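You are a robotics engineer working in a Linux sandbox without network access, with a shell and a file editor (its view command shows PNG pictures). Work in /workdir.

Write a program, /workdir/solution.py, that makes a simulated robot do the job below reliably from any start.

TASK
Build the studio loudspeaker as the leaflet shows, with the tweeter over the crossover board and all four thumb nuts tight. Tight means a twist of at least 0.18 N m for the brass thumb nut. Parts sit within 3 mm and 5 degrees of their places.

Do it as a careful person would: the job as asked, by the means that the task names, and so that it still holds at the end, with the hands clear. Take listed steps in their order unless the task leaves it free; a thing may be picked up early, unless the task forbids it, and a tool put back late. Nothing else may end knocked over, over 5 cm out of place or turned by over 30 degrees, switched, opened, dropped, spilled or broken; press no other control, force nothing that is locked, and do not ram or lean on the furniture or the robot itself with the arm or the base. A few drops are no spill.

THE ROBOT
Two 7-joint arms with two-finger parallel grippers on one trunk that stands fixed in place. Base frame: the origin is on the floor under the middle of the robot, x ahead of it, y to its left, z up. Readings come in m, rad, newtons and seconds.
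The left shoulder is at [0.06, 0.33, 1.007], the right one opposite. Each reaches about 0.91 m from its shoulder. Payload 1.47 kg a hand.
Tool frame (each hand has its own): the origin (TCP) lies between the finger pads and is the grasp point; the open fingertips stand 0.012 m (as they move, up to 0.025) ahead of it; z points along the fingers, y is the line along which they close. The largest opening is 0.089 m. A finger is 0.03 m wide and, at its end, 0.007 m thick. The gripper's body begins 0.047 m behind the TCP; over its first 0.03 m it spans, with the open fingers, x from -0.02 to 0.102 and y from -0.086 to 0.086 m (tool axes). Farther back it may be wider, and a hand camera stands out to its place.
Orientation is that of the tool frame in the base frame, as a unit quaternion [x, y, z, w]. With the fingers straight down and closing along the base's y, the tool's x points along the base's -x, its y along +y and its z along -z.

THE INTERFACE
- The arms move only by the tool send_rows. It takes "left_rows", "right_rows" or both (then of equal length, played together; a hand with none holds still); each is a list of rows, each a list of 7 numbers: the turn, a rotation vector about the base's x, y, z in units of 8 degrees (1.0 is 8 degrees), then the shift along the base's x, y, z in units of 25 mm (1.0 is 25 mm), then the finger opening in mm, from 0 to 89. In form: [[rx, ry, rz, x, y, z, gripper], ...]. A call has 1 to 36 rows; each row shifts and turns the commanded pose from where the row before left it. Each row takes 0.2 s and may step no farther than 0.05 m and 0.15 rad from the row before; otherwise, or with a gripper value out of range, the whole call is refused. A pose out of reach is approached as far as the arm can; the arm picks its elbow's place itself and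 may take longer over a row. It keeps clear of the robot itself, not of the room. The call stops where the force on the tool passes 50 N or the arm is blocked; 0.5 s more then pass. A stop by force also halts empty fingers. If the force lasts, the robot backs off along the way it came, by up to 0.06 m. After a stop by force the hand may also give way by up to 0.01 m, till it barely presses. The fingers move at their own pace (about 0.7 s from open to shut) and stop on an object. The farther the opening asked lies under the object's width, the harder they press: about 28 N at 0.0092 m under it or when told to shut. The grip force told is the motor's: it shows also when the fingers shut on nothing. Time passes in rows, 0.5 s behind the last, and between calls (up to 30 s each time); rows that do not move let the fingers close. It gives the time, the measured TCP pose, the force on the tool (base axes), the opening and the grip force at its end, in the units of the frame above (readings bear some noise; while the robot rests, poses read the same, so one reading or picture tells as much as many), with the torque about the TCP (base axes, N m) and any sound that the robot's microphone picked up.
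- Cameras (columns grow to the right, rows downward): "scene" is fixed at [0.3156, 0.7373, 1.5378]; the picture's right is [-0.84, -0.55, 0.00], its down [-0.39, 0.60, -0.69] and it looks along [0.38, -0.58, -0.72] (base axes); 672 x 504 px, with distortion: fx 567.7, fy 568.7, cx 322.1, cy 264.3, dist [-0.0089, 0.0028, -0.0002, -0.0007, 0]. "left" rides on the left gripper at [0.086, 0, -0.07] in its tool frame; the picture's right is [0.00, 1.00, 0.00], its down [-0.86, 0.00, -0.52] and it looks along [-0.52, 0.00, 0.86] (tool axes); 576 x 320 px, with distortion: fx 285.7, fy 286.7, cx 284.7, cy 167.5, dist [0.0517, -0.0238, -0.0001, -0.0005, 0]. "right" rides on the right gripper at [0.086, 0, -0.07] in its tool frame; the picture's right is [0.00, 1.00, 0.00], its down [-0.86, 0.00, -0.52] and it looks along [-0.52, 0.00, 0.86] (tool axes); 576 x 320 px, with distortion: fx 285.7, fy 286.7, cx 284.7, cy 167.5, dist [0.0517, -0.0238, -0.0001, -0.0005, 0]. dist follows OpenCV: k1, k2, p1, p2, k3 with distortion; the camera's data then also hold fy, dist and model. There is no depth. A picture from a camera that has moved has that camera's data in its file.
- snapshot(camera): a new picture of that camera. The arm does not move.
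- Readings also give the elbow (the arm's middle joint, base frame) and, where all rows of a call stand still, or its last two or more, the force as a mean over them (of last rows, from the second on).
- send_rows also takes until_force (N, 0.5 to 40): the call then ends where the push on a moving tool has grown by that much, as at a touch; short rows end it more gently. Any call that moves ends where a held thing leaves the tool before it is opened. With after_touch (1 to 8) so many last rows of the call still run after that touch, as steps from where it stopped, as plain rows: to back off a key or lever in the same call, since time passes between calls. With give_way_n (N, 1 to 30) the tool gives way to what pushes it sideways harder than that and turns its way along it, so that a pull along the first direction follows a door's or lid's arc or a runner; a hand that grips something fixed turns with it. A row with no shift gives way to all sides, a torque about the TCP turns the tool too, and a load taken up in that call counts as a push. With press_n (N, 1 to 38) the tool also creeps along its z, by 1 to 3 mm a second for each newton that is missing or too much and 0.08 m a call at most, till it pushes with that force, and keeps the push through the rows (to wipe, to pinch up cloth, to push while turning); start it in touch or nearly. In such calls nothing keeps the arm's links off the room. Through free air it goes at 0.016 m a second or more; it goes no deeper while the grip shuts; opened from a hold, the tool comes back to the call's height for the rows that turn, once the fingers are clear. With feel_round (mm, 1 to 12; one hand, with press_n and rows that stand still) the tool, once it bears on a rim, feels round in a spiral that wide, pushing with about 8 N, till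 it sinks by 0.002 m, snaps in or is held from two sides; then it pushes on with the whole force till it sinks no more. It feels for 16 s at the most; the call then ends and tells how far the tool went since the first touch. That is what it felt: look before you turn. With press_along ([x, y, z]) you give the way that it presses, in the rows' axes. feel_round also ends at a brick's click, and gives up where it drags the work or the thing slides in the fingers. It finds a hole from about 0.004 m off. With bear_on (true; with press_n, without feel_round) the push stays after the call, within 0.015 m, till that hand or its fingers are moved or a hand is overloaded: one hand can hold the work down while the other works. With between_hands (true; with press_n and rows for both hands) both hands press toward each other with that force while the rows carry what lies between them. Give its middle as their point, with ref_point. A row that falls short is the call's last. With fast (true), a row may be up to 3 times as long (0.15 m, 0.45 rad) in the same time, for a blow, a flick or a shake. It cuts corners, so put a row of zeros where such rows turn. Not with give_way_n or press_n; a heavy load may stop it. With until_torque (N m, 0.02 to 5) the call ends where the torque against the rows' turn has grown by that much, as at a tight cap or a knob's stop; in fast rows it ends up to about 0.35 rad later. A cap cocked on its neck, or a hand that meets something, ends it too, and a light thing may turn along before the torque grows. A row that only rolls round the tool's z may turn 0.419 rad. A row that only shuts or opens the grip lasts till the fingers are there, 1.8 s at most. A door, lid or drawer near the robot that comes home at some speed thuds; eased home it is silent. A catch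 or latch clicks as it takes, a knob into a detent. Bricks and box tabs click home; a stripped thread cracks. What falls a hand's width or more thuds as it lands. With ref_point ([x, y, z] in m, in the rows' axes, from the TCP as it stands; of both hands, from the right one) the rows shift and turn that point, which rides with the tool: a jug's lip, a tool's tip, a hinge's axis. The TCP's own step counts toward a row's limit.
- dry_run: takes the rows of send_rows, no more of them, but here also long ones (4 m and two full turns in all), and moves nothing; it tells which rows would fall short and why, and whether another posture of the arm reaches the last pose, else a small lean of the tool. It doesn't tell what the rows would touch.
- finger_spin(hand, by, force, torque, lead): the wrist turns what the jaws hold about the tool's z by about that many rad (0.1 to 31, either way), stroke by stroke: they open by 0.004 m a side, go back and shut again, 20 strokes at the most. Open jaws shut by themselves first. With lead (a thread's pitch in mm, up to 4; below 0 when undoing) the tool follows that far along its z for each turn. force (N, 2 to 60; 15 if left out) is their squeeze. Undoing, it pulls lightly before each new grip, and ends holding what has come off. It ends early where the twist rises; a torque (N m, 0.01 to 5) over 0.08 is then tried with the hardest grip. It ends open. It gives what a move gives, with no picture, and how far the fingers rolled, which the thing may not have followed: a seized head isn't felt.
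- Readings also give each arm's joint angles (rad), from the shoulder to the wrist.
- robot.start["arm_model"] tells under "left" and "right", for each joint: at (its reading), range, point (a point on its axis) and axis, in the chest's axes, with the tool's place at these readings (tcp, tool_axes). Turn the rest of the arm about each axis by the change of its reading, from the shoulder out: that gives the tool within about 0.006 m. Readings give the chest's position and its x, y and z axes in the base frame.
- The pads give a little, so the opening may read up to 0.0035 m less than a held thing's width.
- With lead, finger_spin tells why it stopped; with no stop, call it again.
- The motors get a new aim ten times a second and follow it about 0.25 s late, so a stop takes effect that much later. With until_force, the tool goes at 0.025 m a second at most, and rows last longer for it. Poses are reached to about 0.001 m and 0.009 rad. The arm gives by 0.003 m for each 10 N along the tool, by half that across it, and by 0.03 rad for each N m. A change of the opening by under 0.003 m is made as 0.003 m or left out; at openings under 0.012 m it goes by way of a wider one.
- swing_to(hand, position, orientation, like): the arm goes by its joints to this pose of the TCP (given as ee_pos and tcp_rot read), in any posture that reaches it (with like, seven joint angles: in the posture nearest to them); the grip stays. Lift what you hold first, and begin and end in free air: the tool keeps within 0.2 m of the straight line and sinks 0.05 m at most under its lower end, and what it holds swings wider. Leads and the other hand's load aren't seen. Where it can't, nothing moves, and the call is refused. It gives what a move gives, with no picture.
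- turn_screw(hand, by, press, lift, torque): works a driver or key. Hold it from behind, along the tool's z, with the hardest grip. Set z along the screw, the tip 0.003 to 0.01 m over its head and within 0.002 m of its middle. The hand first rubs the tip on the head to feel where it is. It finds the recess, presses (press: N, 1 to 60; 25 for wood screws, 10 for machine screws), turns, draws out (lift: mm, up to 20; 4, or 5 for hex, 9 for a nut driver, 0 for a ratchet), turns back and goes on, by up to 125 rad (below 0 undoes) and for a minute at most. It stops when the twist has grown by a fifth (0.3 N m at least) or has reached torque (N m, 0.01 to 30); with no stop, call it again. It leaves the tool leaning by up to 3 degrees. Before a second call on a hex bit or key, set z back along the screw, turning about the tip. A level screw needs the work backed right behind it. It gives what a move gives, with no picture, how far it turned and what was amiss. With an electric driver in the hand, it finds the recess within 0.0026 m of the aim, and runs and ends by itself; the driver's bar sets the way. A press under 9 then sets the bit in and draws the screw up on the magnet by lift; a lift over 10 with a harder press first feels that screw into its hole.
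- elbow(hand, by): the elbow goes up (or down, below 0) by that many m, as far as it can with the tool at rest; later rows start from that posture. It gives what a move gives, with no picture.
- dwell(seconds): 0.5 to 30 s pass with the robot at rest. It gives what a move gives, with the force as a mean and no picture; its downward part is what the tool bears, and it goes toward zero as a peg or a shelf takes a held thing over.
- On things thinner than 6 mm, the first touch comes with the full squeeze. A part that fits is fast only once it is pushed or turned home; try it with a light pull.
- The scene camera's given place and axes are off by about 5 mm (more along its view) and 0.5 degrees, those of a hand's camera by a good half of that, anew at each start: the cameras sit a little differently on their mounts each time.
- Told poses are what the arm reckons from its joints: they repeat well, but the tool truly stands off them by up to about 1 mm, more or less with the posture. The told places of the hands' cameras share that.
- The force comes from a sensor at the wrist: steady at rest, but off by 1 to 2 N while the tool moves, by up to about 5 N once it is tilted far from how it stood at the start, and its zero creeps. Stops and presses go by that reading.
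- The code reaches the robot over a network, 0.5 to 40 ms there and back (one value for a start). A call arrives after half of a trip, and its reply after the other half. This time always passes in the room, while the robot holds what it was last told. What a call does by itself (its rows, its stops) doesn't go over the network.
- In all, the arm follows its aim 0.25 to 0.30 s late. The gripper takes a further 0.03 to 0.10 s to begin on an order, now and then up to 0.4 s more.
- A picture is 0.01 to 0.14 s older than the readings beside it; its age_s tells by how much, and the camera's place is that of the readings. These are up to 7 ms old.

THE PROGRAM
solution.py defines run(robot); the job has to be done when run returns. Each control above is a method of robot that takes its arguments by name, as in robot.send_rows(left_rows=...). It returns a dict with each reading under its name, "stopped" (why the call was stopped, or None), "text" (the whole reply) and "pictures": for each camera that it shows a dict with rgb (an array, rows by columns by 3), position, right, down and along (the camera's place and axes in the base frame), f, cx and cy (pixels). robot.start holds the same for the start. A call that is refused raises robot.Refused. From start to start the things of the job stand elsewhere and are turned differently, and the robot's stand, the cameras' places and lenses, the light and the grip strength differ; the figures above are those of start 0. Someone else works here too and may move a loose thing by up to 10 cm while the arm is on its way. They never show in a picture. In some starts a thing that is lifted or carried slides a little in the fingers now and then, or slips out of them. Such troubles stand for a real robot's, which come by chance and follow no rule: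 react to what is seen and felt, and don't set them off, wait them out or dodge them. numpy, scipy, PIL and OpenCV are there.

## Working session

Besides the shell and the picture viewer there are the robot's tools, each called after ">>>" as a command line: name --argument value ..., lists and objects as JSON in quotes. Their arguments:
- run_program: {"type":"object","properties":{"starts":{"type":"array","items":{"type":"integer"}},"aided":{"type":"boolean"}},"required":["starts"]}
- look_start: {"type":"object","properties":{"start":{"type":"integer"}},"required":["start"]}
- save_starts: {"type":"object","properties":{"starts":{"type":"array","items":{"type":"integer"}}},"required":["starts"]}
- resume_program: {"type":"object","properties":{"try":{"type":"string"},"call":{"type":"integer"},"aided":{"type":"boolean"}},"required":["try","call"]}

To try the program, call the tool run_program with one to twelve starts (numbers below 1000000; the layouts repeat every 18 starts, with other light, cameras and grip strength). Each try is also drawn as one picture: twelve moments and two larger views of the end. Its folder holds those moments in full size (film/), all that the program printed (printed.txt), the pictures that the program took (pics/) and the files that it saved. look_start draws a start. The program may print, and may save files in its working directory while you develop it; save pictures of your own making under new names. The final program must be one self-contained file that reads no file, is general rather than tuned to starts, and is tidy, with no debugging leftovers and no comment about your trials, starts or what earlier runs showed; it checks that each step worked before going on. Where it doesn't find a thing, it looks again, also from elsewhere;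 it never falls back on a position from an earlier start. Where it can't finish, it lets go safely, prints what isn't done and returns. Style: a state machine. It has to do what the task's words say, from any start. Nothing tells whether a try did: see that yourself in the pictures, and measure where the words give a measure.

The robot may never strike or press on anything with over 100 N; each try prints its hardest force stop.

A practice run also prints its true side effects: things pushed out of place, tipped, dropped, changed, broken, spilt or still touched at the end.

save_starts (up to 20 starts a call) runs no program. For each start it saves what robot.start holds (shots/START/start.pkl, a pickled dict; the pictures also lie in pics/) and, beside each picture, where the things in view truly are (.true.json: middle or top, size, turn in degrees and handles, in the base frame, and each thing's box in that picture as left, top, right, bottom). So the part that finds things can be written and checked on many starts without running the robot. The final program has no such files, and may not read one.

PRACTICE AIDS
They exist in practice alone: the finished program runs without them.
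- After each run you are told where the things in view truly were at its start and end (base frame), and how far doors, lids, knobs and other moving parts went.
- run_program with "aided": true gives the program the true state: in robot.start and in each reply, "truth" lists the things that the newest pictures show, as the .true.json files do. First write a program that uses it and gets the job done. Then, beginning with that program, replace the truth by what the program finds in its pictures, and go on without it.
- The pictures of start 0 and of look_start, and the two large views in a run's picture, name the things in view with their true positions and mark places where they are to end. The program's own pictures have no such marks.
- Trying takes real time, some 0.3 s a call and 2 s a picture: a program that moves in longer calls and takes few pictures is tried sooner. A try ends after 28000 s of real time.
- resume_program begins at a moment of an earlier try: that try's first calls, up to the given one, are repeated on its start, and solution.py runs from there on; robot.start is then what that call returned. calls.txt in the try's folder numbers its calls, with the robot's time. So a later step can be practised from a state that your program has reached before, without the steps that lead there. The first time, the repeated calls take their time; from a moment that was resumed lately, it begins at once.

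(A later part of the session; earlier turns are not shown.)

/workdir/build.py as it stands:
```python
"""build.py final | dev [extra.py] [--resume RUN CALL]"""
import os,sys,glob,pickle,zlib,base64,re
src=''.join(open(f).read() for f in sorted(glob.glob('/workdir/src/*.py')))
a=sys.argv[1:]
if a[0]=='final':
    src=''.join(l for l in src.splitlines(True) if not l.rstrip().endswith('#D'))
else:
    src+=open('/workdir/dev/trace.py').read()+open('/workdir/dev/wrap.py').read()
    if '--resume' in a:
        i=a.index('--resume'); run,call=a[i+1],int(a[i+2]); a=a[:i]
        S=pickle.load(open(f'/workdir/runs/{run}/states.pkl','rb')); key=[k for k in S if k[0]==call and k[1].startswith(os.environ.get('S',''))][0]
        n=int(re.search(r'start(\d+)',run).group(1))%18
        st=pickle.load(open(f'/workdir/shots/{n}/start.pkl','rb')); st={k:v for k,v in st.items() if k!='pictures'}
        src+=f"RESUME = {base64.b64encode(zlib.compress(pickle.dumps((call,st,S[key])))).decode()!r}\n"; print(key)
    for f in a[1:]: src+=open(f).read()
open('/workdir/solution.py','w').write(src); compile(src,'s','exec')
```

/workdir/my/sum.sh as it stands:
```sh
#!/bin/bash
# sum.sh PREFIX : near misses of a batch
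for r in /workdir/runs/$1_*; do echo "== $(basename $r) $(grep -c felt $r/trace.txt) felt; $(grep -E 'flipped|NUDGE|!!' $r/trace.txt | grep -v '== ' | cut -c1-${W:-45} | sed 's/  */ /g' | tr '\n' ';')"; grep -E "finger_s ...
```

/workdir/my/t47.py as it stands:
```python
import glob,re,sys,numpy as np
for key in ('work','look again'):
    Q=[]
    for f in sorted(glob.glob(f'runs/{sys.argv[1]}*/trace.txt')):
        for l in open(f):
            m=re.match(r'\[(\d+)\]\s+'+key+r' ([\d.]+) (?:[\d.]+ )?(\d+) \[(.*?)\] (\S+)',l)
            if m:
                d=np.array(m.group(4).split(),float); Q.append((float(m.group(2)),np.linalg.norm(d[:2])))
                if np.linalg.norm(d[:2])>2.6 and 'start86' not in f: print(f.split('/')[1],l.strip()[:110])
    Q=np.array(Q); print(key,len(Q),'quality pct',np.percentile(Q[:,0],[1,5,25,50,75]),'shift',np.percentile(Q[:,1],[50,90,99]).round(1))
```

>>> run_program --starts '[87,88,89,90,91,92,93,94,95,96,97,98]'

```text
start 87: the program ran to its end; ended at 1833 s after 638 calls; force stops 0; side effects: none; picture: runs/042_start87/film.png
truly, at the start (base frame, m): crossover board middle [0.58, 0.24, 0.769], turned -102.0 degrees; damping block middle [0.56, -0.18, 0.767], turned -90.0 degrees; baffle board middle [0.735, 0.295, 0.774], turned -90.0 degrees; woofer middle [0.565, 0.36, 0.784], turned -90.0 degrees; tweeter middle [0.609, -0.288, 0.769], turned -127.0 degrees; bass port tube middle [0.588, 0.069, 0.78], turned -4.0 degrees; loudspeaker face plate middle [0.735, -0.255, 0.772], turned -90.0 degrees; brass thumb nut middle [0.536, -0.238, 0.761], turned 108.0 degrees; brass thumb nut middle [0.535, 0.035, 0.761], turned 116.0 degrees; brass thumb nut middle [0.501, 0.246, 0.761], turned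 170.0 degrees; brass thumb nut middle [0.571, -0.118, 0.761], turned 161.0 degrees; loudspeaker kit board middle [0.655, 0.02, 0.754], turned -90.0 degrees; loudspeaker cabinet middle [0.717, 0.02, 0.814], turned -90.0 degrees
truly, at the end (base frame, m): baffle board middle [0.636, -0.001, 0.844], turned -90.0 degrees; woofer middle [0.636, 0.036, 0.842], turned -120.0 degrees; tweeter middle [0.659, -0.057, 0.847], turned -97.0 degrees; bass port tube middle [0.603, -0.057, 0.836], turned -34.0 degrees; loudspeaker face plate middle [0.636, -0.001, 0.857], turned -90.0 degrees; brass thumb nut middle [0.692, -0.098, 0.87], turned 59.0 degrees; brass thumb nut middle [0.58, 0.095, 0.87], turned -32.0 degrees; brass thumb nut middle [0.692, 0.094, 0.87], turned 63.0 degrees; brass thumb nut middle [0.58, -0.097, 0.87], turned -124.0 degrees
calls 638 pics 139 cpu 136

start 88: the program ran to its end; ended at 1856 s after 650 calls; force stops 0; side effects: none; picture: runs/042_start88/film.png
truly, at the start (base frame, m): crossover board middle [0.521, 0.215, 0.769], turned 65.0 degrees; damping block middle [0.583, -0.408, 0.767], turned 96.0 degrees; baffle board middle [0.735, 0.295, 0.774], turned -90.0 degrees; woofer middle [0.531, 0.454, 0.784], turned 172.0 degrees; tweeter middle [0.594, -0.297, 0.769], turned 127.0 degrees; bass port tube middle [0.6, 0.116, 0.78], turned -144.0 degrees; loudspeaker face plate middle [0.735, -0.255, 0.772], turned -90.0 degrees; brass thumb nut middle [0.576, -0.103, 0.761], turned 12.0 degrees; brass thumb nut middle [0.481, -0.13, 0.761], turned -79.0 degrees; brass thumb nut middle [0.825, -0.073, 0.761], turned -67.0 degrees; brass thumb nut middle [0.502, 0.027, 0.761], turned -171.0 degrees; loudspeaker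 kit board middle [0.655, 0.02, 0.754], turned -90.0 degrees; loudspeaker cabinet middle [0.717, 0.02, 0.814], turned -90.0 degrees
truly, at the end (base frame, m): baffle board middle [0.65, 0.004, 0.844], turned -90.0 degrees; woofer middle [0.651, 0.042, 0.842], turned 126.0 degrees; tweeter middle [0.673, -0.052, 0.847], turned 158.0 degrees; bass port tube middle [0.617, -0.051, 0.836], turned -128.0 degrees; loudspeaker face plate middle [0.65, 0.004, 0.857], turned -90.0 degrees; brass thumb nut middle [0.707, -0.091, 0.87], turned 28.0 degrees; brass thumb nut middle [0.707, 0.101, 0.87], turned -155.0 degrees; brass thumb nut middle [0.595, -0.091, 0.87], turned -68.0 degrees; brass thumb nut middle [0.595, 0.101, 0.87], turned -172.0 degrees
[44] set_down: the held thing has slipped out
calls 650 pics 140 cpu 132

start 89: the program ran to its end; ended at 1866 s after 617 calls; force stops 0; side effects: none; picture: runs/042_start89/film.png
truly, at the start (base frame, m): crossover board middle [0.576, 0.249, 0.769], turned 158.0 degrees; damping block middle [0.515, 0.129, 0.767], turned -177.0 degrees; baffle board middle [0.735, 0.345, 0.774], turned -90.0 degrees; woofer middle [0.553, 0.49, 0.784], turned -5.0 degrees; tweeter middle [0.594, -0.288, 0.769], turned -135.0 degrees; bass port tube middle [0.601, 0.371, 0.78], turned 91.0 degrees; loudspeaker face plate middle [0.735, -0.205, 0.772], turned -90.0 degrees; brass thumb nut middle [0.815, 0.062, 0.761], turned 179.0 degrees; brass thumb nut middle [0.62, -0.172, 0.761], turned 24.0 degrees; brass thumb nut middle [0.579, 0.13, 0.761], turned -170.0 degrees; brass thumb nut middle [0.502, -0.265, 0.761], turned 75.0 degrees; loudspeaker kit board middle [0.655, 0.07, 0.754], turned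 -90.0 degrees; loudspeaker cabinet middle [0.717, 0.07, 0.814], turned -90.0 degrees
truly, at the end (base frame, m): baffle board middle [0.628, 0.033, 0.844], turned -90.0 degrees; woofer middle [0.629, 0.071, 0.842], turned -50.0 degrees; tweeter middle [0.652, -0.023, 0.847], turned -105.0 degrees; bass port tube middle [0.596, -0.024, 0.836], turned 61.0 degrees; loudspeaker face plate middle [0.628, 0.033, 0.857], turned -90.0 degrees; brass thumb nut middle [0.572, 0.129, 0.87], turned 143.0 degrees; brass thumb nut middle [0.684, -0.063, 0.87], turned -3.0 degrees; brass thumb nut middle [0.684, 0.129, 0.87], turned 92.0 degrees; brass thumb nut middle [0.572, -0.063, 0.87], turned 93.0 degrees; loudspeaker cabinet middle [0.628, 0.033, 0.814], turned -90.0 degrees; loudspeaker kit board middle [0.655, 0.07, 0.754], turned -90.0 degrees
calls 617 pics 135 cpu 114

start 90: the program ran to its end; ended at 1792 s after 584 calls; force stops 0; side effects: none; picture: runs/042_start90/film.png
truly, at the start (base frame, m): crossover board middle [0.584, 0.353, 0.769], turned 79.0 degrees; damping block middle [0.535, -0.014, 0.767], turned 3.0 degrees; baffle board middle [0.735, 0.395, 0.774], turned -90.0 degrees; woofer middle [0.565, 0.46, 0.784], turned -90.0 degrees; tweeter middle [0.522, -0.198, 0.769], turned 51.0 degrees; bass port tube middle [0.501, 0.1, 0.78], turned -31.0 degrees; loudspeaker face plate middle [0.735, -0.155, 0.772], turned -90.0 degrees; brass thumb nut middle [0.639, -0.154, 0.761], turned 0.0 degrees; brass thumb nut middle [0.598, -0.135, 0.761], turned -88.0 degrees; brass thumb nut middle [0.481, 0.194, 0.761], turned 178.0 degrees; brass thumb nut middle [0.546, -0.105, 0.761], turned 139.0 degrees
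truly, at the end (base frame, m): baffle board middle [0.619, 0.076, 0.844], turned -90.0 degrees; woofer middle [0.62, 0.114, 0.842], turned -120.0 degrees; tweeter middle [0.643, 0.02, 0.847], turned 67.0 degrees; bass port tube middle [0.587, 0.02, 0.836], turned -151.0 degrees; loudspeaker face plate middle [0.619, 0.076, 0.857], turned -90.0 degrees; brass thumb nut middle [0.676, -0.021, 0.87], turned -10.0 degrees; brass thumb nut middle [0.564, -0.021, 0.87], turned -73.0 degrees; brass thumb nut middle [0.563, 0.171, 0.87], turned 113.0 degrees; brass thumb nut middle [0.675, 0.171, 0.87], turned 81.0 degrees; loudspeaker cabinet middle [0.62, 0.075, 0.814], turned -90.0 degrees; loudspeaker kit board middle [0.655, 0.12, 0.754], turned -90.0 degrees; effects pedal box middle [0.637, -0.67, 0.764], turned -94.0 degrees; cassette pack middle [0.725, -0.65, 0.775], turned -87.0 degrees
calls 584 pics 135 cpu 113

start 91: the program ran to its end; ended at 1990 s after 686 calls; force stops 0; side effects: none; picture: runs/042_start91/film.png
truly, at the start (base frame, m): crossover board middle [0.563, 0.32, 0.769], turned -90.0 degrees; damping block middle [0.55, -0.114, 0.767], turned 35.0 degrees; baffle board middle [0.735, 0.395, 0.774], turned -90.0 degrees; woofer middle [0.578, 0.558, 0.784], turned 56.0 degrees; tweeter middle [0.521, -0.256, 0.769], turned 6.0 degrees; bass port tube middle [0.559, 0.13, 0.78], turned 169.0 degrees; loudspeaker face plate middle [0.735, -0.155, 0.772], turned -90.0 degrees; brass thumb nut middle [0.53, 0.181, 0.761], turned -176.0 degrees; brass thumb nut middle [0.535, 0.064, 0.761], turned -94.0 degrees; brass thumb nut middle [0.564, -0.011, 0.761], turned 148.0 degrees; brass thumb nut middle [0.595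, -0.29, 0.761], turned -57.0 degrees; loudspeaker kit board middle [0.655, 0.12, 0.754], turned -90.0 degrees; loudspeaker cabinet middle [0.717, 0.12, 0.814], turned -90.0 degrees
truly, at the end (base frame, m): baffle board middle [0.594, 0.107, 0.844], turned -89.0 degrees; woofer middle [0.594, 0.146, 0.842], turned 12.0 degrees; tweeter middle [0.618, 0.052, 0.847], turned 22.0 degrees; bass port tube middle [0.563, 0.051, 0.836], turned 154.0 degrees; loudspeaker face plate middle [0.595, 0.107, 0.857], turned -90.0 degrees; brass thumb nut middle [0.537, 0.202, 0.87], turned 167.0 degrees; brass thumb nut middle [0.54, 0.01, 0.87], turned 174.0 degrees; brass thumb nut middle [0.649, 0.203, 0.87], turned 45.0 degrees; brass thumb nut middle [0.652, 0.011, 0.87], turned -44.0 degrees; loudspeaker cabinet middle [0.594, 0.107, 0.814], turned -89.0 degrees; loudspeaker kit board middle [0.655, 0.12, 0.754], turned -90.0 degrees
calls 686 pics 144 cpu 126

start 92: the program ran to its end; ended at 1997 s after 692 calls; force stops 0; side effects: none; picture: runs/042_start92/film.png
truly, at the start (base frame, m): crossover board middle [0.583, -0.094, 0.769], turned 168.0 degrees; damping block middle [0.587, -0.244, 0.767], turned -63.0 degrees; baffle board middle [0.735, 0.245, 0.774], turned -90.0 degrees; woofer middle [0.527, 0.392, 0.784], turned -106.0 degrees; tweeter middle [0.579, -0.451, 0.769], turned -84.0 degrees; bass port tube middle [0.488, -0.051, 0.78], turned -11.0 degrees; loudspeaker face plate middle [0.735, -0.305, 0.772], turned -90.0 degrees; brass thumb nut middle [0.542, 0.025, 0.761], turned -63.0 degrees; brass thumb nut middle [0.483, -0.235, 0.761], turned -159.0 degrees; brass thumb nut middle [0.762, -0.17, 0.761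], turned 91.0 degrees; brass thumb nut middle [0.492, -0.191, 0.761], turned 8.0 degrees; loudspeaker kit board middle [0.655, -0.03, 0.754], turned -90.0 degrees; loudspeaker cabinet middle [0.717, -0.03, 0.814], turned -90.0 degrees
truly, at the end (base frame, m): baffle board middle [0.612, -0.056, 0.844], turned -90.0 degrees; woofer middle [0.612, -0.018, 0.842], turned -131.0 degrees; tweeter middle [0.635, -0.112, 0.847], turned -54.0 degrees; bass port tube middle [0.58, -0.111, 0.836], turned -18.0 degrees; loudspeaker face plate middle [0.612, -0.056, 0.857], turned -90.0 degrees; brass thumb nut middle [0.668, -0.152, 0.87], turned -136.0 degrees; brass thumb nut middle [0.556, -0.151, 0.87], turned 141.0 degrees; brass thumb nut middle [0.556, 0.041, 0.87], turned 26.0 degrees; brass thumb nut middle [0.668, 0.04, 0.87], turned -128.0 degrees; loudspeaker cabinet middle [0.612, -0.055, 0.814], turned -90.0 degrees; blue patch lead middle [0.805, 0.589, 0.743]
calls 692 pics 143 cpu 173

start 93: the program ran to its end; ended at 1903 s after 663 calls; force stops 0; side effects: none; picture: runs/042_start93/film.png
truly, at the start (base frame, m): crossover board middle [0.504, 0.233, 0.769], turned 174.0 degrees; damping block middle [0.535, -0.027, 0.767], turned 79.0 degrees; baffle board middle [0.735, 0.295, 0.774], turned -90.0 degrees; woofer middle [0.564, 0.439, 0.784], turned 75.0 degrees; tweeter middle [0.578, -0.363, 0.769], turned 87.0 degrees; bass port tube middle [0.521, 0.142, 0.78], turned -154.0 degrees; loudspeaker face plate middle [0.735, -0.255, 0.772], turned -90.0 degrees; brass thumb nut middle [0.604, 0.261, 0.761], turned 152.0 degrees; brass thumb nut middle [0.564, 0.047, 0.761], turned 37.0 degrees; brass thumb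 nut middle [0.618, -0.11, 0.761], turned 3.0 degrees; brass thumb nut middle [0.589, 0.155, 0.761], turned -115.0 degrees; loudspeaker kit board middle [0.655, 0.02, 0.754], turned -90.0 degrees; loudspeaker cabinet middle [0.717, 0.02, 0.814], turned -90.0 degrees
truly, at the end (base frame, m): baffle board middle [0.636, -0.001, 0.844], turned -90.0 degrees; woofer middle [0.637, 0.037, 0.842], turned 30.0 degrees; tweeter middle [0.659, -0.057, 0.847], turned 117.0 degrees; bass port tube middle [0.603, -0.057, 0.836], turned -166.0 degrees; loudspeaker face plate middle [0.636, -0.001, 0.857], turned -90.0 degrees; brass thumb nut middle [0.693, 0.094, 0.87], turned 35.0 degrees; brass thumb nut middle [0.581, 0.094, 0.87], turned -21.0 degrees; brass thumb nut middle [0.692, -0.098, 0.87], turned -35.0 degrees; brass thumb nut middle [0.58, -0.098, 0.87], turned -140.0 degrees
calls 663 pics 142 cpu 124

start 94: the program ran to its end; ended at 2081 s after 706 calls; force stops 0; side effects: none; picture: runs/042_start94/film.png
truly, at the start (base frame, m): crossover board middle [0.563, 0.22, 0.769], turned -90.0 degrees; damping block middle [0.547, -0.141, 0.767], turned 9.0 degrees; baffle board middle [0.735, 0.295, 0.774], turned -90.0 degrees; woofer middle [0.516, 0.428, 0.784], turned 126.0 degrees; tweeter middle [0.619, -0.349, 0.769], turned -3.0 degrees; bass port tube middle [0.57, 0.054, 0.78], turned 23.0 degrees; loudspeaker face plate middle [0.735, -0.255, 0.772], turned -90.0 degrees; brass thumb nut middle [0.622, -0.145, 0.761], turned 142.0 degrees; brass thumb nut middle [0.512, -0.265, 0.761], turned -118.0 degrees; brass thumb nut middle [0.487, 0.073, 0.761], turned 65.0 degrees; brass thumb nut middle [0.487, 0.172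, 0.761], turned 132.0 degrees; loudspeaker kit board middle [0.655, 0.02, 0.754], turned -90.0 degrees; loudspeaker cabinet middle [0.717, 0.02, 0.814], turned -90.0 degrees
truly, at the end (base frame, m): baffle board middle [0.638, -0.001, 0.844], turned -91.0 degrees; woofer middle [0.639, 0.037, 0.842], turned 81.0 degrees; tweeter middle [0.661, -0.057, 0.847], turned 27.0 degrees; bass port tube middle [0.605, -0.056, 0.836], turned 38.0 degrees; loudspeaker face plate middle [0.637, -0.001, 0.857], turned -90.0 degrees; brass thumb nut middle [0.581, -0.097, 0.87], turned 61.0 degrees; brass thumb nut middle [0.582, 0.095, 0.87], turned -137.0 degrees; brass thumb nut middle [0.693, -0.097, 0.87], turned -5.0 degrees; brass thumb nut middle [0.694, 0.095, 0.87], turned 27.0 degrees
[429] fit: the held thing has slipped out
[490] set_down: the held thing has slipped out
calls 706 pics 161 cpu 179

start 95: the program ran to its end; ended at 1845 s after 637 calls; force stops 0; side effects: none; picture: runs/042_start95/film.png
truly, at the start (base frame, m): crossover board middle [0.534, 0.278, 0.769], turned -180.0 degrees; damping block middle [0.533, -0.393, 0.767], turned 45.0 degrees; baffle board middle [0.735, 0.295, 0.774], turned -90.0 degrees; woofer middle [0.523, 0.434, 0.784], turned -134.0 degrees; tweeter middle [0.612, -0.285, 0.769], turned -95.0 degrees; bass port tube middle [0.486, -0.029, 0.78], turned 21.0 degrees; loudspeaker face plate middle [0.735, -0.255, 0.772], turned -90.0 degrees; brass thumb nut middle [0.546, 0.078, 0.761], turned -123.0 degrees; brass thumb nut middle [0.617, -0.084, 0.761], turned 25.0 degrees; brass thumb nut middle [0.563, -0.064, 0.761], turned 83.0 degrees; brass thumb nut middle [0.488, -0.099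, 0.761], turned -50.0 degrees; loudspeaker kit board middle [0.655, 0.02, 0.754], turned -90.0 degrees; loudspeaker cabinet middle [0.717, 0.02, 0.814], turned -90.0 degrees
truly, at the end (base frame, m): baffle board middle [0.637, -0.001, 0.844], turned -89.0 degrees; woofer middle [0.637, 0.037, 0.842], turned -178.0 degrees; tweeter middle [0.661, -0.056, 0.847], turned -65.0 degrees; bass port tube middle [0.606, -0.057, 0.836], turned 18.0 degrees; loudspeaker face plate middle [0.638, -0.001, 0.857], turned -90.0 degrees; brass thumb nut middle [0.583, -0.096, 0.87], turned 135.0 degrees; brass thumb nut middle [0.695, -0.096, 0.87], turned 6.0 degrees; brass thumb nut middle [0.581, 0.096, 0.87], turned -2.0 degrees; brass thumb nut middle [0.693, 0.096, 0.87], turned -135.0 degrees
calls 637 pics 138 cpu 129

start 96: the program ran to its end; ended at 2012 s after 699 calls; force stops 0; side effects: none; picture: runs/042_start96/film.png
truly, at the start (base frame, m): crossover board middle [0.572, 0.241, 0.769], turned -40.0 degrees; damping block middle [0.603, -0.339, 0.767], turned -23.0 degrees; baffle board middle [0.735, 0.295, 0.774], turned -90.0 degrees; woofer middle [0.544, 0.448, 0.784], turned 119.0 degrees; tweeter middle [0.498, -0.348, 0.769], turned 123.0 degrees; bass port tube middle [0.52, 0.135, 0.78], turned -10.0 degrees; loudspeaker face plate middle [0.735, -0.255, 0.772], turned -90.0 degrees; brass thumb nut middle [0.867, 0.049, 0.749], turned -158.0 degrees; brass thumb nut middle [0.523, -0.125, 0.761], turned -98.0 degrees; brass thumb nut middle [0.489, -0.036, 0.761], turned -159.0 degrees; brass thumb nut middle [0.483, -0.249, 0.761], turned 132.0 degrees; loudspeaker kit board middle [0.655, 0.02, 0.754],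 turned -90.0 degrees; loudspeaker cabinet middle [0.717, 0.02, 0.814], turned -90.0 degrees
truly, at the end (base frame, m): baffle board middle [0.639, -0.001, 0.844], turned -90.0 degrees; woofer middle [0.639, 0.038, 0.842], turned 73.0 degrees; tweeter middle [0.662, -0.057, 0.847], turned 152.0 degrees; bass port tube middle [0.606, -0.057, 0.836], turned -41.0 degrees; loudspeaker face plate middle [0.639, -0.001, 0.857], turned -90.0 degrees; brass thumb nut middle [0.584, -0.097, 0.87], turned 35.0 degrees; brass thumb nut middle [0.584, 0.095, 0.87], turned -39.0 degrees; brass thumb nut middle [0.696, 0.095, 0.87], turned 140.0 degrees; brass thumb nut middle [0.696, -0.097, 0.87], turned 41.0 degrees
[370] fit: the held thing has slipped out
calls 699 pics 156 cpu 135

start 97: the program ran to its end; ended at 1941 s after 674 calls; force stops 0; side effects: none; picture: runs/042_start97/film.png
truly, at the start (base frame, m): crossover board middle [0.563, 0.27, 0.769], turned -90.0 degrees; damping block middle [0.527, -0.097, 0.767], turned -116.0 degrees; baffle board middle [0.735, 0.345, 0.774], turned -90.0 degrees; woofer middle [0.565, 0.41, 0.784], turned -90.0 degrees; tweeter middle [0.612, -0.201, 0.769], turned 146.0 degrees; bass port tube middle [0.828, 0.185, 0.78], turned -175.0 degrees; loudspeaker face plate middle [0.735, -0.205, 0.772], turned -90.0 degrees; brass thumb nut middle [0.58, 0.033, 0.761], turned -46.0 degrees; brass thumb nut middle [0.482, -0.237, 0.761], turned -70.0 degrees; brass thumb nut middle [0.485, -0.188, 0.761], turned 123.0 degrees; brass thumb nut middle [0.508, 0.039, 0.761], turned 94.0 degrees
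truly, at the end (base frame, m): baffle board middle [0.627, 0.028, 0.844], turned -90.0 degrees; woofer middle [0.628, 0.065, 0.842], turned -135.0 degrees; tweeter middle [0.65, -0.029, 0.847], turned 161.0 degrees; bass port tube middle [0.595, -0.029, 0.836], turned 170.0 degrees; loudspeaker face plate middle [0.628, 0.027, 0.857], turned -90.0 degrees; brass thumb nut middle [0.571, 0.123, 0.87], turned -107.0 degrees; brass thumb nut middle [0.684, -0.069, 0.87], turned -84.0 degrees; brass thumb nut middle [0.683, 0.123, 0.87], turned 61.0 degrees; brass thumb nut middle [0.572, -0.069, 0.87], turned -56.0 degrees; loudspeaker kit board middle [0.655, 0.07, 0.754], turned -90.0 degrees; loudspeaker cabinet middle [0.627, 0.027, 0.814], turned -90.0 degrees
[70] set_down: the held thing has slipped out
[95] set_down: the held thing has slipped out
[428] fit: the held thing has slipped out
calls 674 pics 149 cpu 139

start 98: the program ran to its end; ended at 2034 s after 752 calls; force stops 0; side effects: none; picture: runs/042_start98/film.png
truly, at the start (base frame, m): crossover board middle [0.509, 0.29, 0.769], turned 169.0 degrees; damping block middle [0.53, -0.246, 0.767], turned 157.0 degrees; baffle board middle [0.735, 0.345, 0.774], turned -90.0 degrees; woofer middle [0.565, 0.41, 0.784], turned -90.0 degrees; tweeter middle [0.522, -0.051, 0.769], turned 77.0 degrees; bass port tube middle [0.59, 0.043, 0.78], turned 78.0 degrees; loudspeaker face plate middle [0.735, -0.205, 0.772], turned -90.0 degrees; brass thumb nut middle [0.502, 0.143, 0.761], turned -25.0 degrees; brass thumb nut middle [0.615, -0.196, 0.761], turned 64.0 degrees; brass thumb nut middle [0.844, 0.045, 0.752], turned 86.0 degrees; brass thumb nut middle [0.526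, 0.015, 0.761], turned 162.0 degrees; loudspeaker kit board middle [0.655, 0.07, 0.754], turned -90.0 degrees; loudspeaker cabinet middle [0.717, 0.07, 0.814], turned -90.0 degrees
truly, at the end (base frame, m): baffle board middle [0.618, 0.049, 0.844], turned -90.0 degrees; woofer middle [0.618, 0.087, 0.842], turned -132.0 degrees; tweeter middle [0.641, -0.006, 0.847], turned 92.0 degrees; bass port tube middle [0.585, -0.007, 0.836], turned 124.0 degrees; loudspeaker face plate middle [0.617, 0.049, 0.857], turned -90.0 degrees; brass thumb nut middle [0.673, 0.145, 0.87], turned 13.0 degrees; brass thumb nut middle [0.674, -0.047, 0.87], turned 58.0 degrees; brass thumb nut middle [0.562, -0.048, 0.87], turned -60.0 degrees; brass thumb nut middle [0.561, 0.144, 0.87], turned 135.0 degrees; loudspeaker cabinet middle [0.618, 0.049, 0.814], turned -90.0 degrees; loudspeaker kit board middle [0.655, 0.07, 0.754], turned -90.0 degrees
[175] take: the held thing has slipped out
[532] set_down: the held thing has slipped out
calls 752 pics 166 cpu 164
```

```bash
cd /workdir; python3 build.py final; cp solution.py my/final_042.py; cp -r src my/src_ctx9b; my/sum.sh 042; python3 my/t47.py 042
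```

```text
== 042_start87 1 felt; 
- - - - - - - - OK OK OK OK OK OK OK OK OK OK OK OK 
== 042_start88 2 felt; [44] !! set_down: the held thing has slipped ;[170] flipped [ 0.52 0.04 -0.06 2.23 -2.2;
- - - - - - - - OK SLIP 0.19 N m OK OK OK OK OK OK OK OK OK OK 
== 042_start89 3 felt; 
- - - - - - - - OK OK OK OK OK OK OK OK OK OK OK OK 
== 042_start90 0 felt; 
- - - - - - - - OK OK OK OK OK OK OK OK OK OK OK OK 
== 042_start91 2 felt; 
- - - - - - - - OK OK OK OK OK OK OK OK OK OK OK OK 
== 042_start92 1 felt; 
- - - - - - - - OK OK OK OK OK OK OK OK OK OK OK OK 
== 042_start93 2 felt; 
- - - - - - - - OK SLIP 0.24 N m OK OK OK OK OK OK OK OK OK OK 
== 042_start94 2 felt; [178] flipped [ 0.52 0.14 0.07 2.11 2.2;[429] !! fit: the held thing has slipped out;[490] !! set_down: the held thing has slipped;
- - - - - - - - OK OK OK OK OK OK OK OK OK OK OK OK 
== 042_start95 3 felt; [279] flipped [ 0.16 0.07 0.27 2.15 -2.7;
- - - - - - - - OK SLIP 0.23 N m OK OK OK OK OK OK OK OK OK OK 
== 042_start96 0 felt; [370] !! fit: the held thing has slipped out;
- - - - - - - - OK OK OK OK OK OK OK OK OK OK OK OK 
== 042_start97 1 felt; [70] !! set_down: the held thing has slipped ;[95] !! set_down: the held thing has slipped ;[428] !! fit: the held thing has slipped out;
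- - - - - - - - OK SLIP 0.23 N m OK OK OK OK OK OK OK OK OK OK 
== 042_start98 0 felt; [175] !! take: the held thing has slipped out;[335] flipped [ 0.82 0.1 -0.18 2.13 2.5;[532] !! set_down: the held thing has slipped;
- - - - - - - - OK SLIP 0.23 N m OK OK OK OK OK OK OK OK OK OK 
042_start97 [347]   work 0.97 249 [ 0.73 -2.67  0.29] -0.22
work 542 quality pct [0.65   0.7105 0.84   0.91   0.95  ] shift [0.4 1.4 2.1]
042_start89 [40]   look again 0.89 0.89 142 [-0.9   2.47 -0.04] -0.04
042_start89 [43]   look again 0.82 0.79 304 [ 0.25 -2.94 -0.24] 0.03
042_start90 [212]   look again 0.6 0.6 144 [-1.23  2.64  0.05] 0
042_start92 [86]   look again 0.87 0.87 55 [-2.87 -8.71  0.04] 0
042_start96 [42]   look again 0.7 0.7 594 [ 5.16 -0.15 -0.09] 0.32
042_start96 [469]   look again 0.95 0.95 57 [0.72 3.19 0.07] 0
042_start96 [488]   look again 0.66 0.66 65 [2.61 1.91 3.56] -1.52
042_start96 [504]   look again 0.46 0.46 26 [5.23 0.79 0.04] 0
look again 413 quality pct [0.58 0.67 0.79 0.85 0.92] shift [0.4 1.3 3.2]
```

View /workdir/runs/042_start98/film.png

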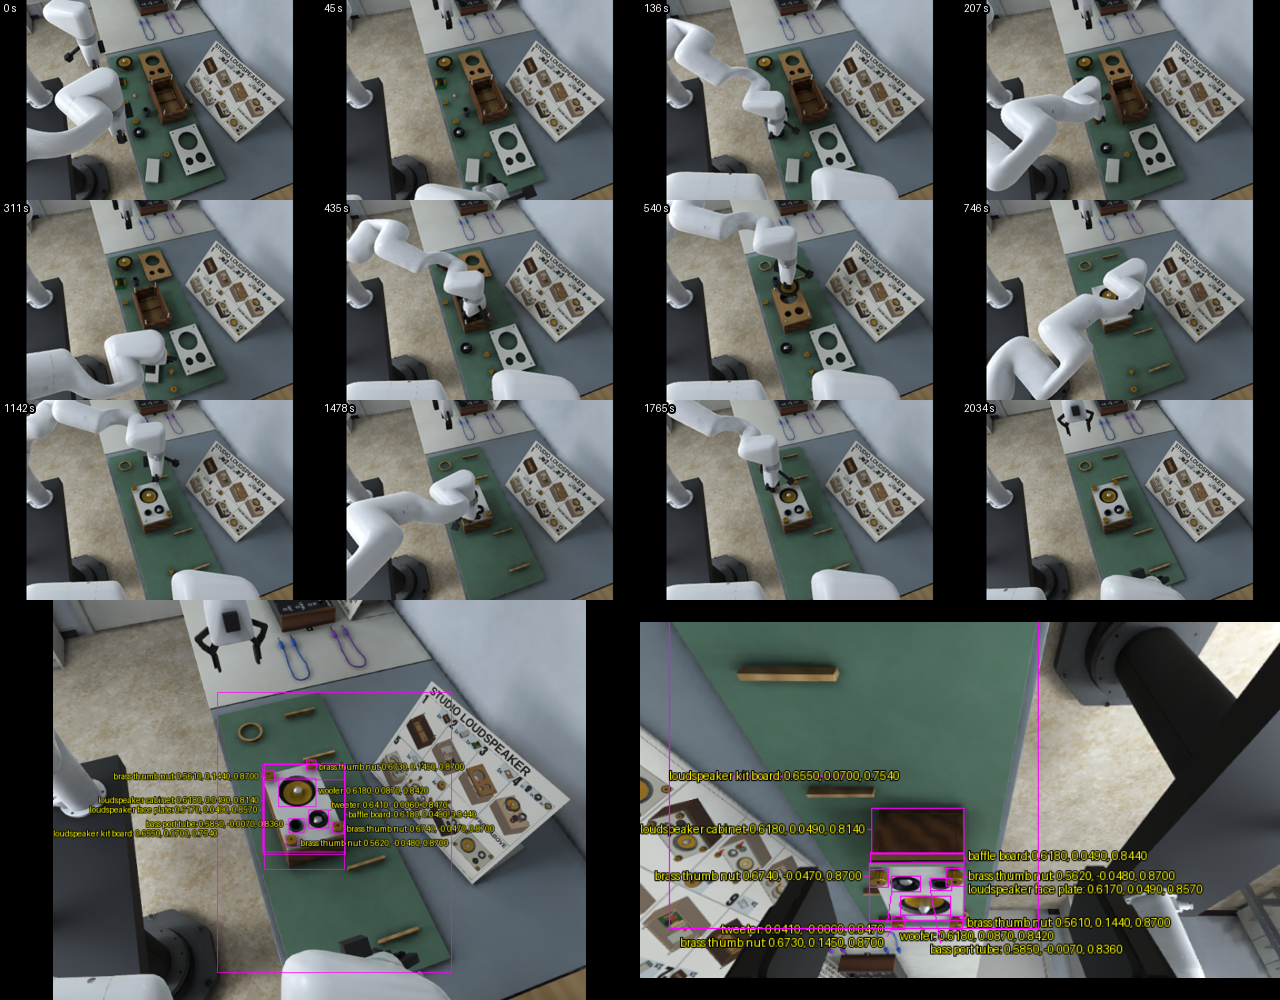

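```bash
cd /workdir && ls && ls src && wc -l src/*.py solution.py && diff solution.py my/final_042.py && echo same
```

```text
build.py
dev
my
pics
runs
shots
solution.py
src
start0
10_geometry.py
12_parts.py
20_hand.py
30_vision.py
40_bench.py
45_finder.py
50_plan.py
60_job.py
   110 src/10_geometry.py
   341 src/12_parts.py
   201 src/20_hand.py
   315 src/30_vision.py
   161 src/40_bench.py
   134 src/45_finder.py
   456 src/50_plan.py
   576 src/60_job.py
  2258 solution.py
  4552 total
same
```

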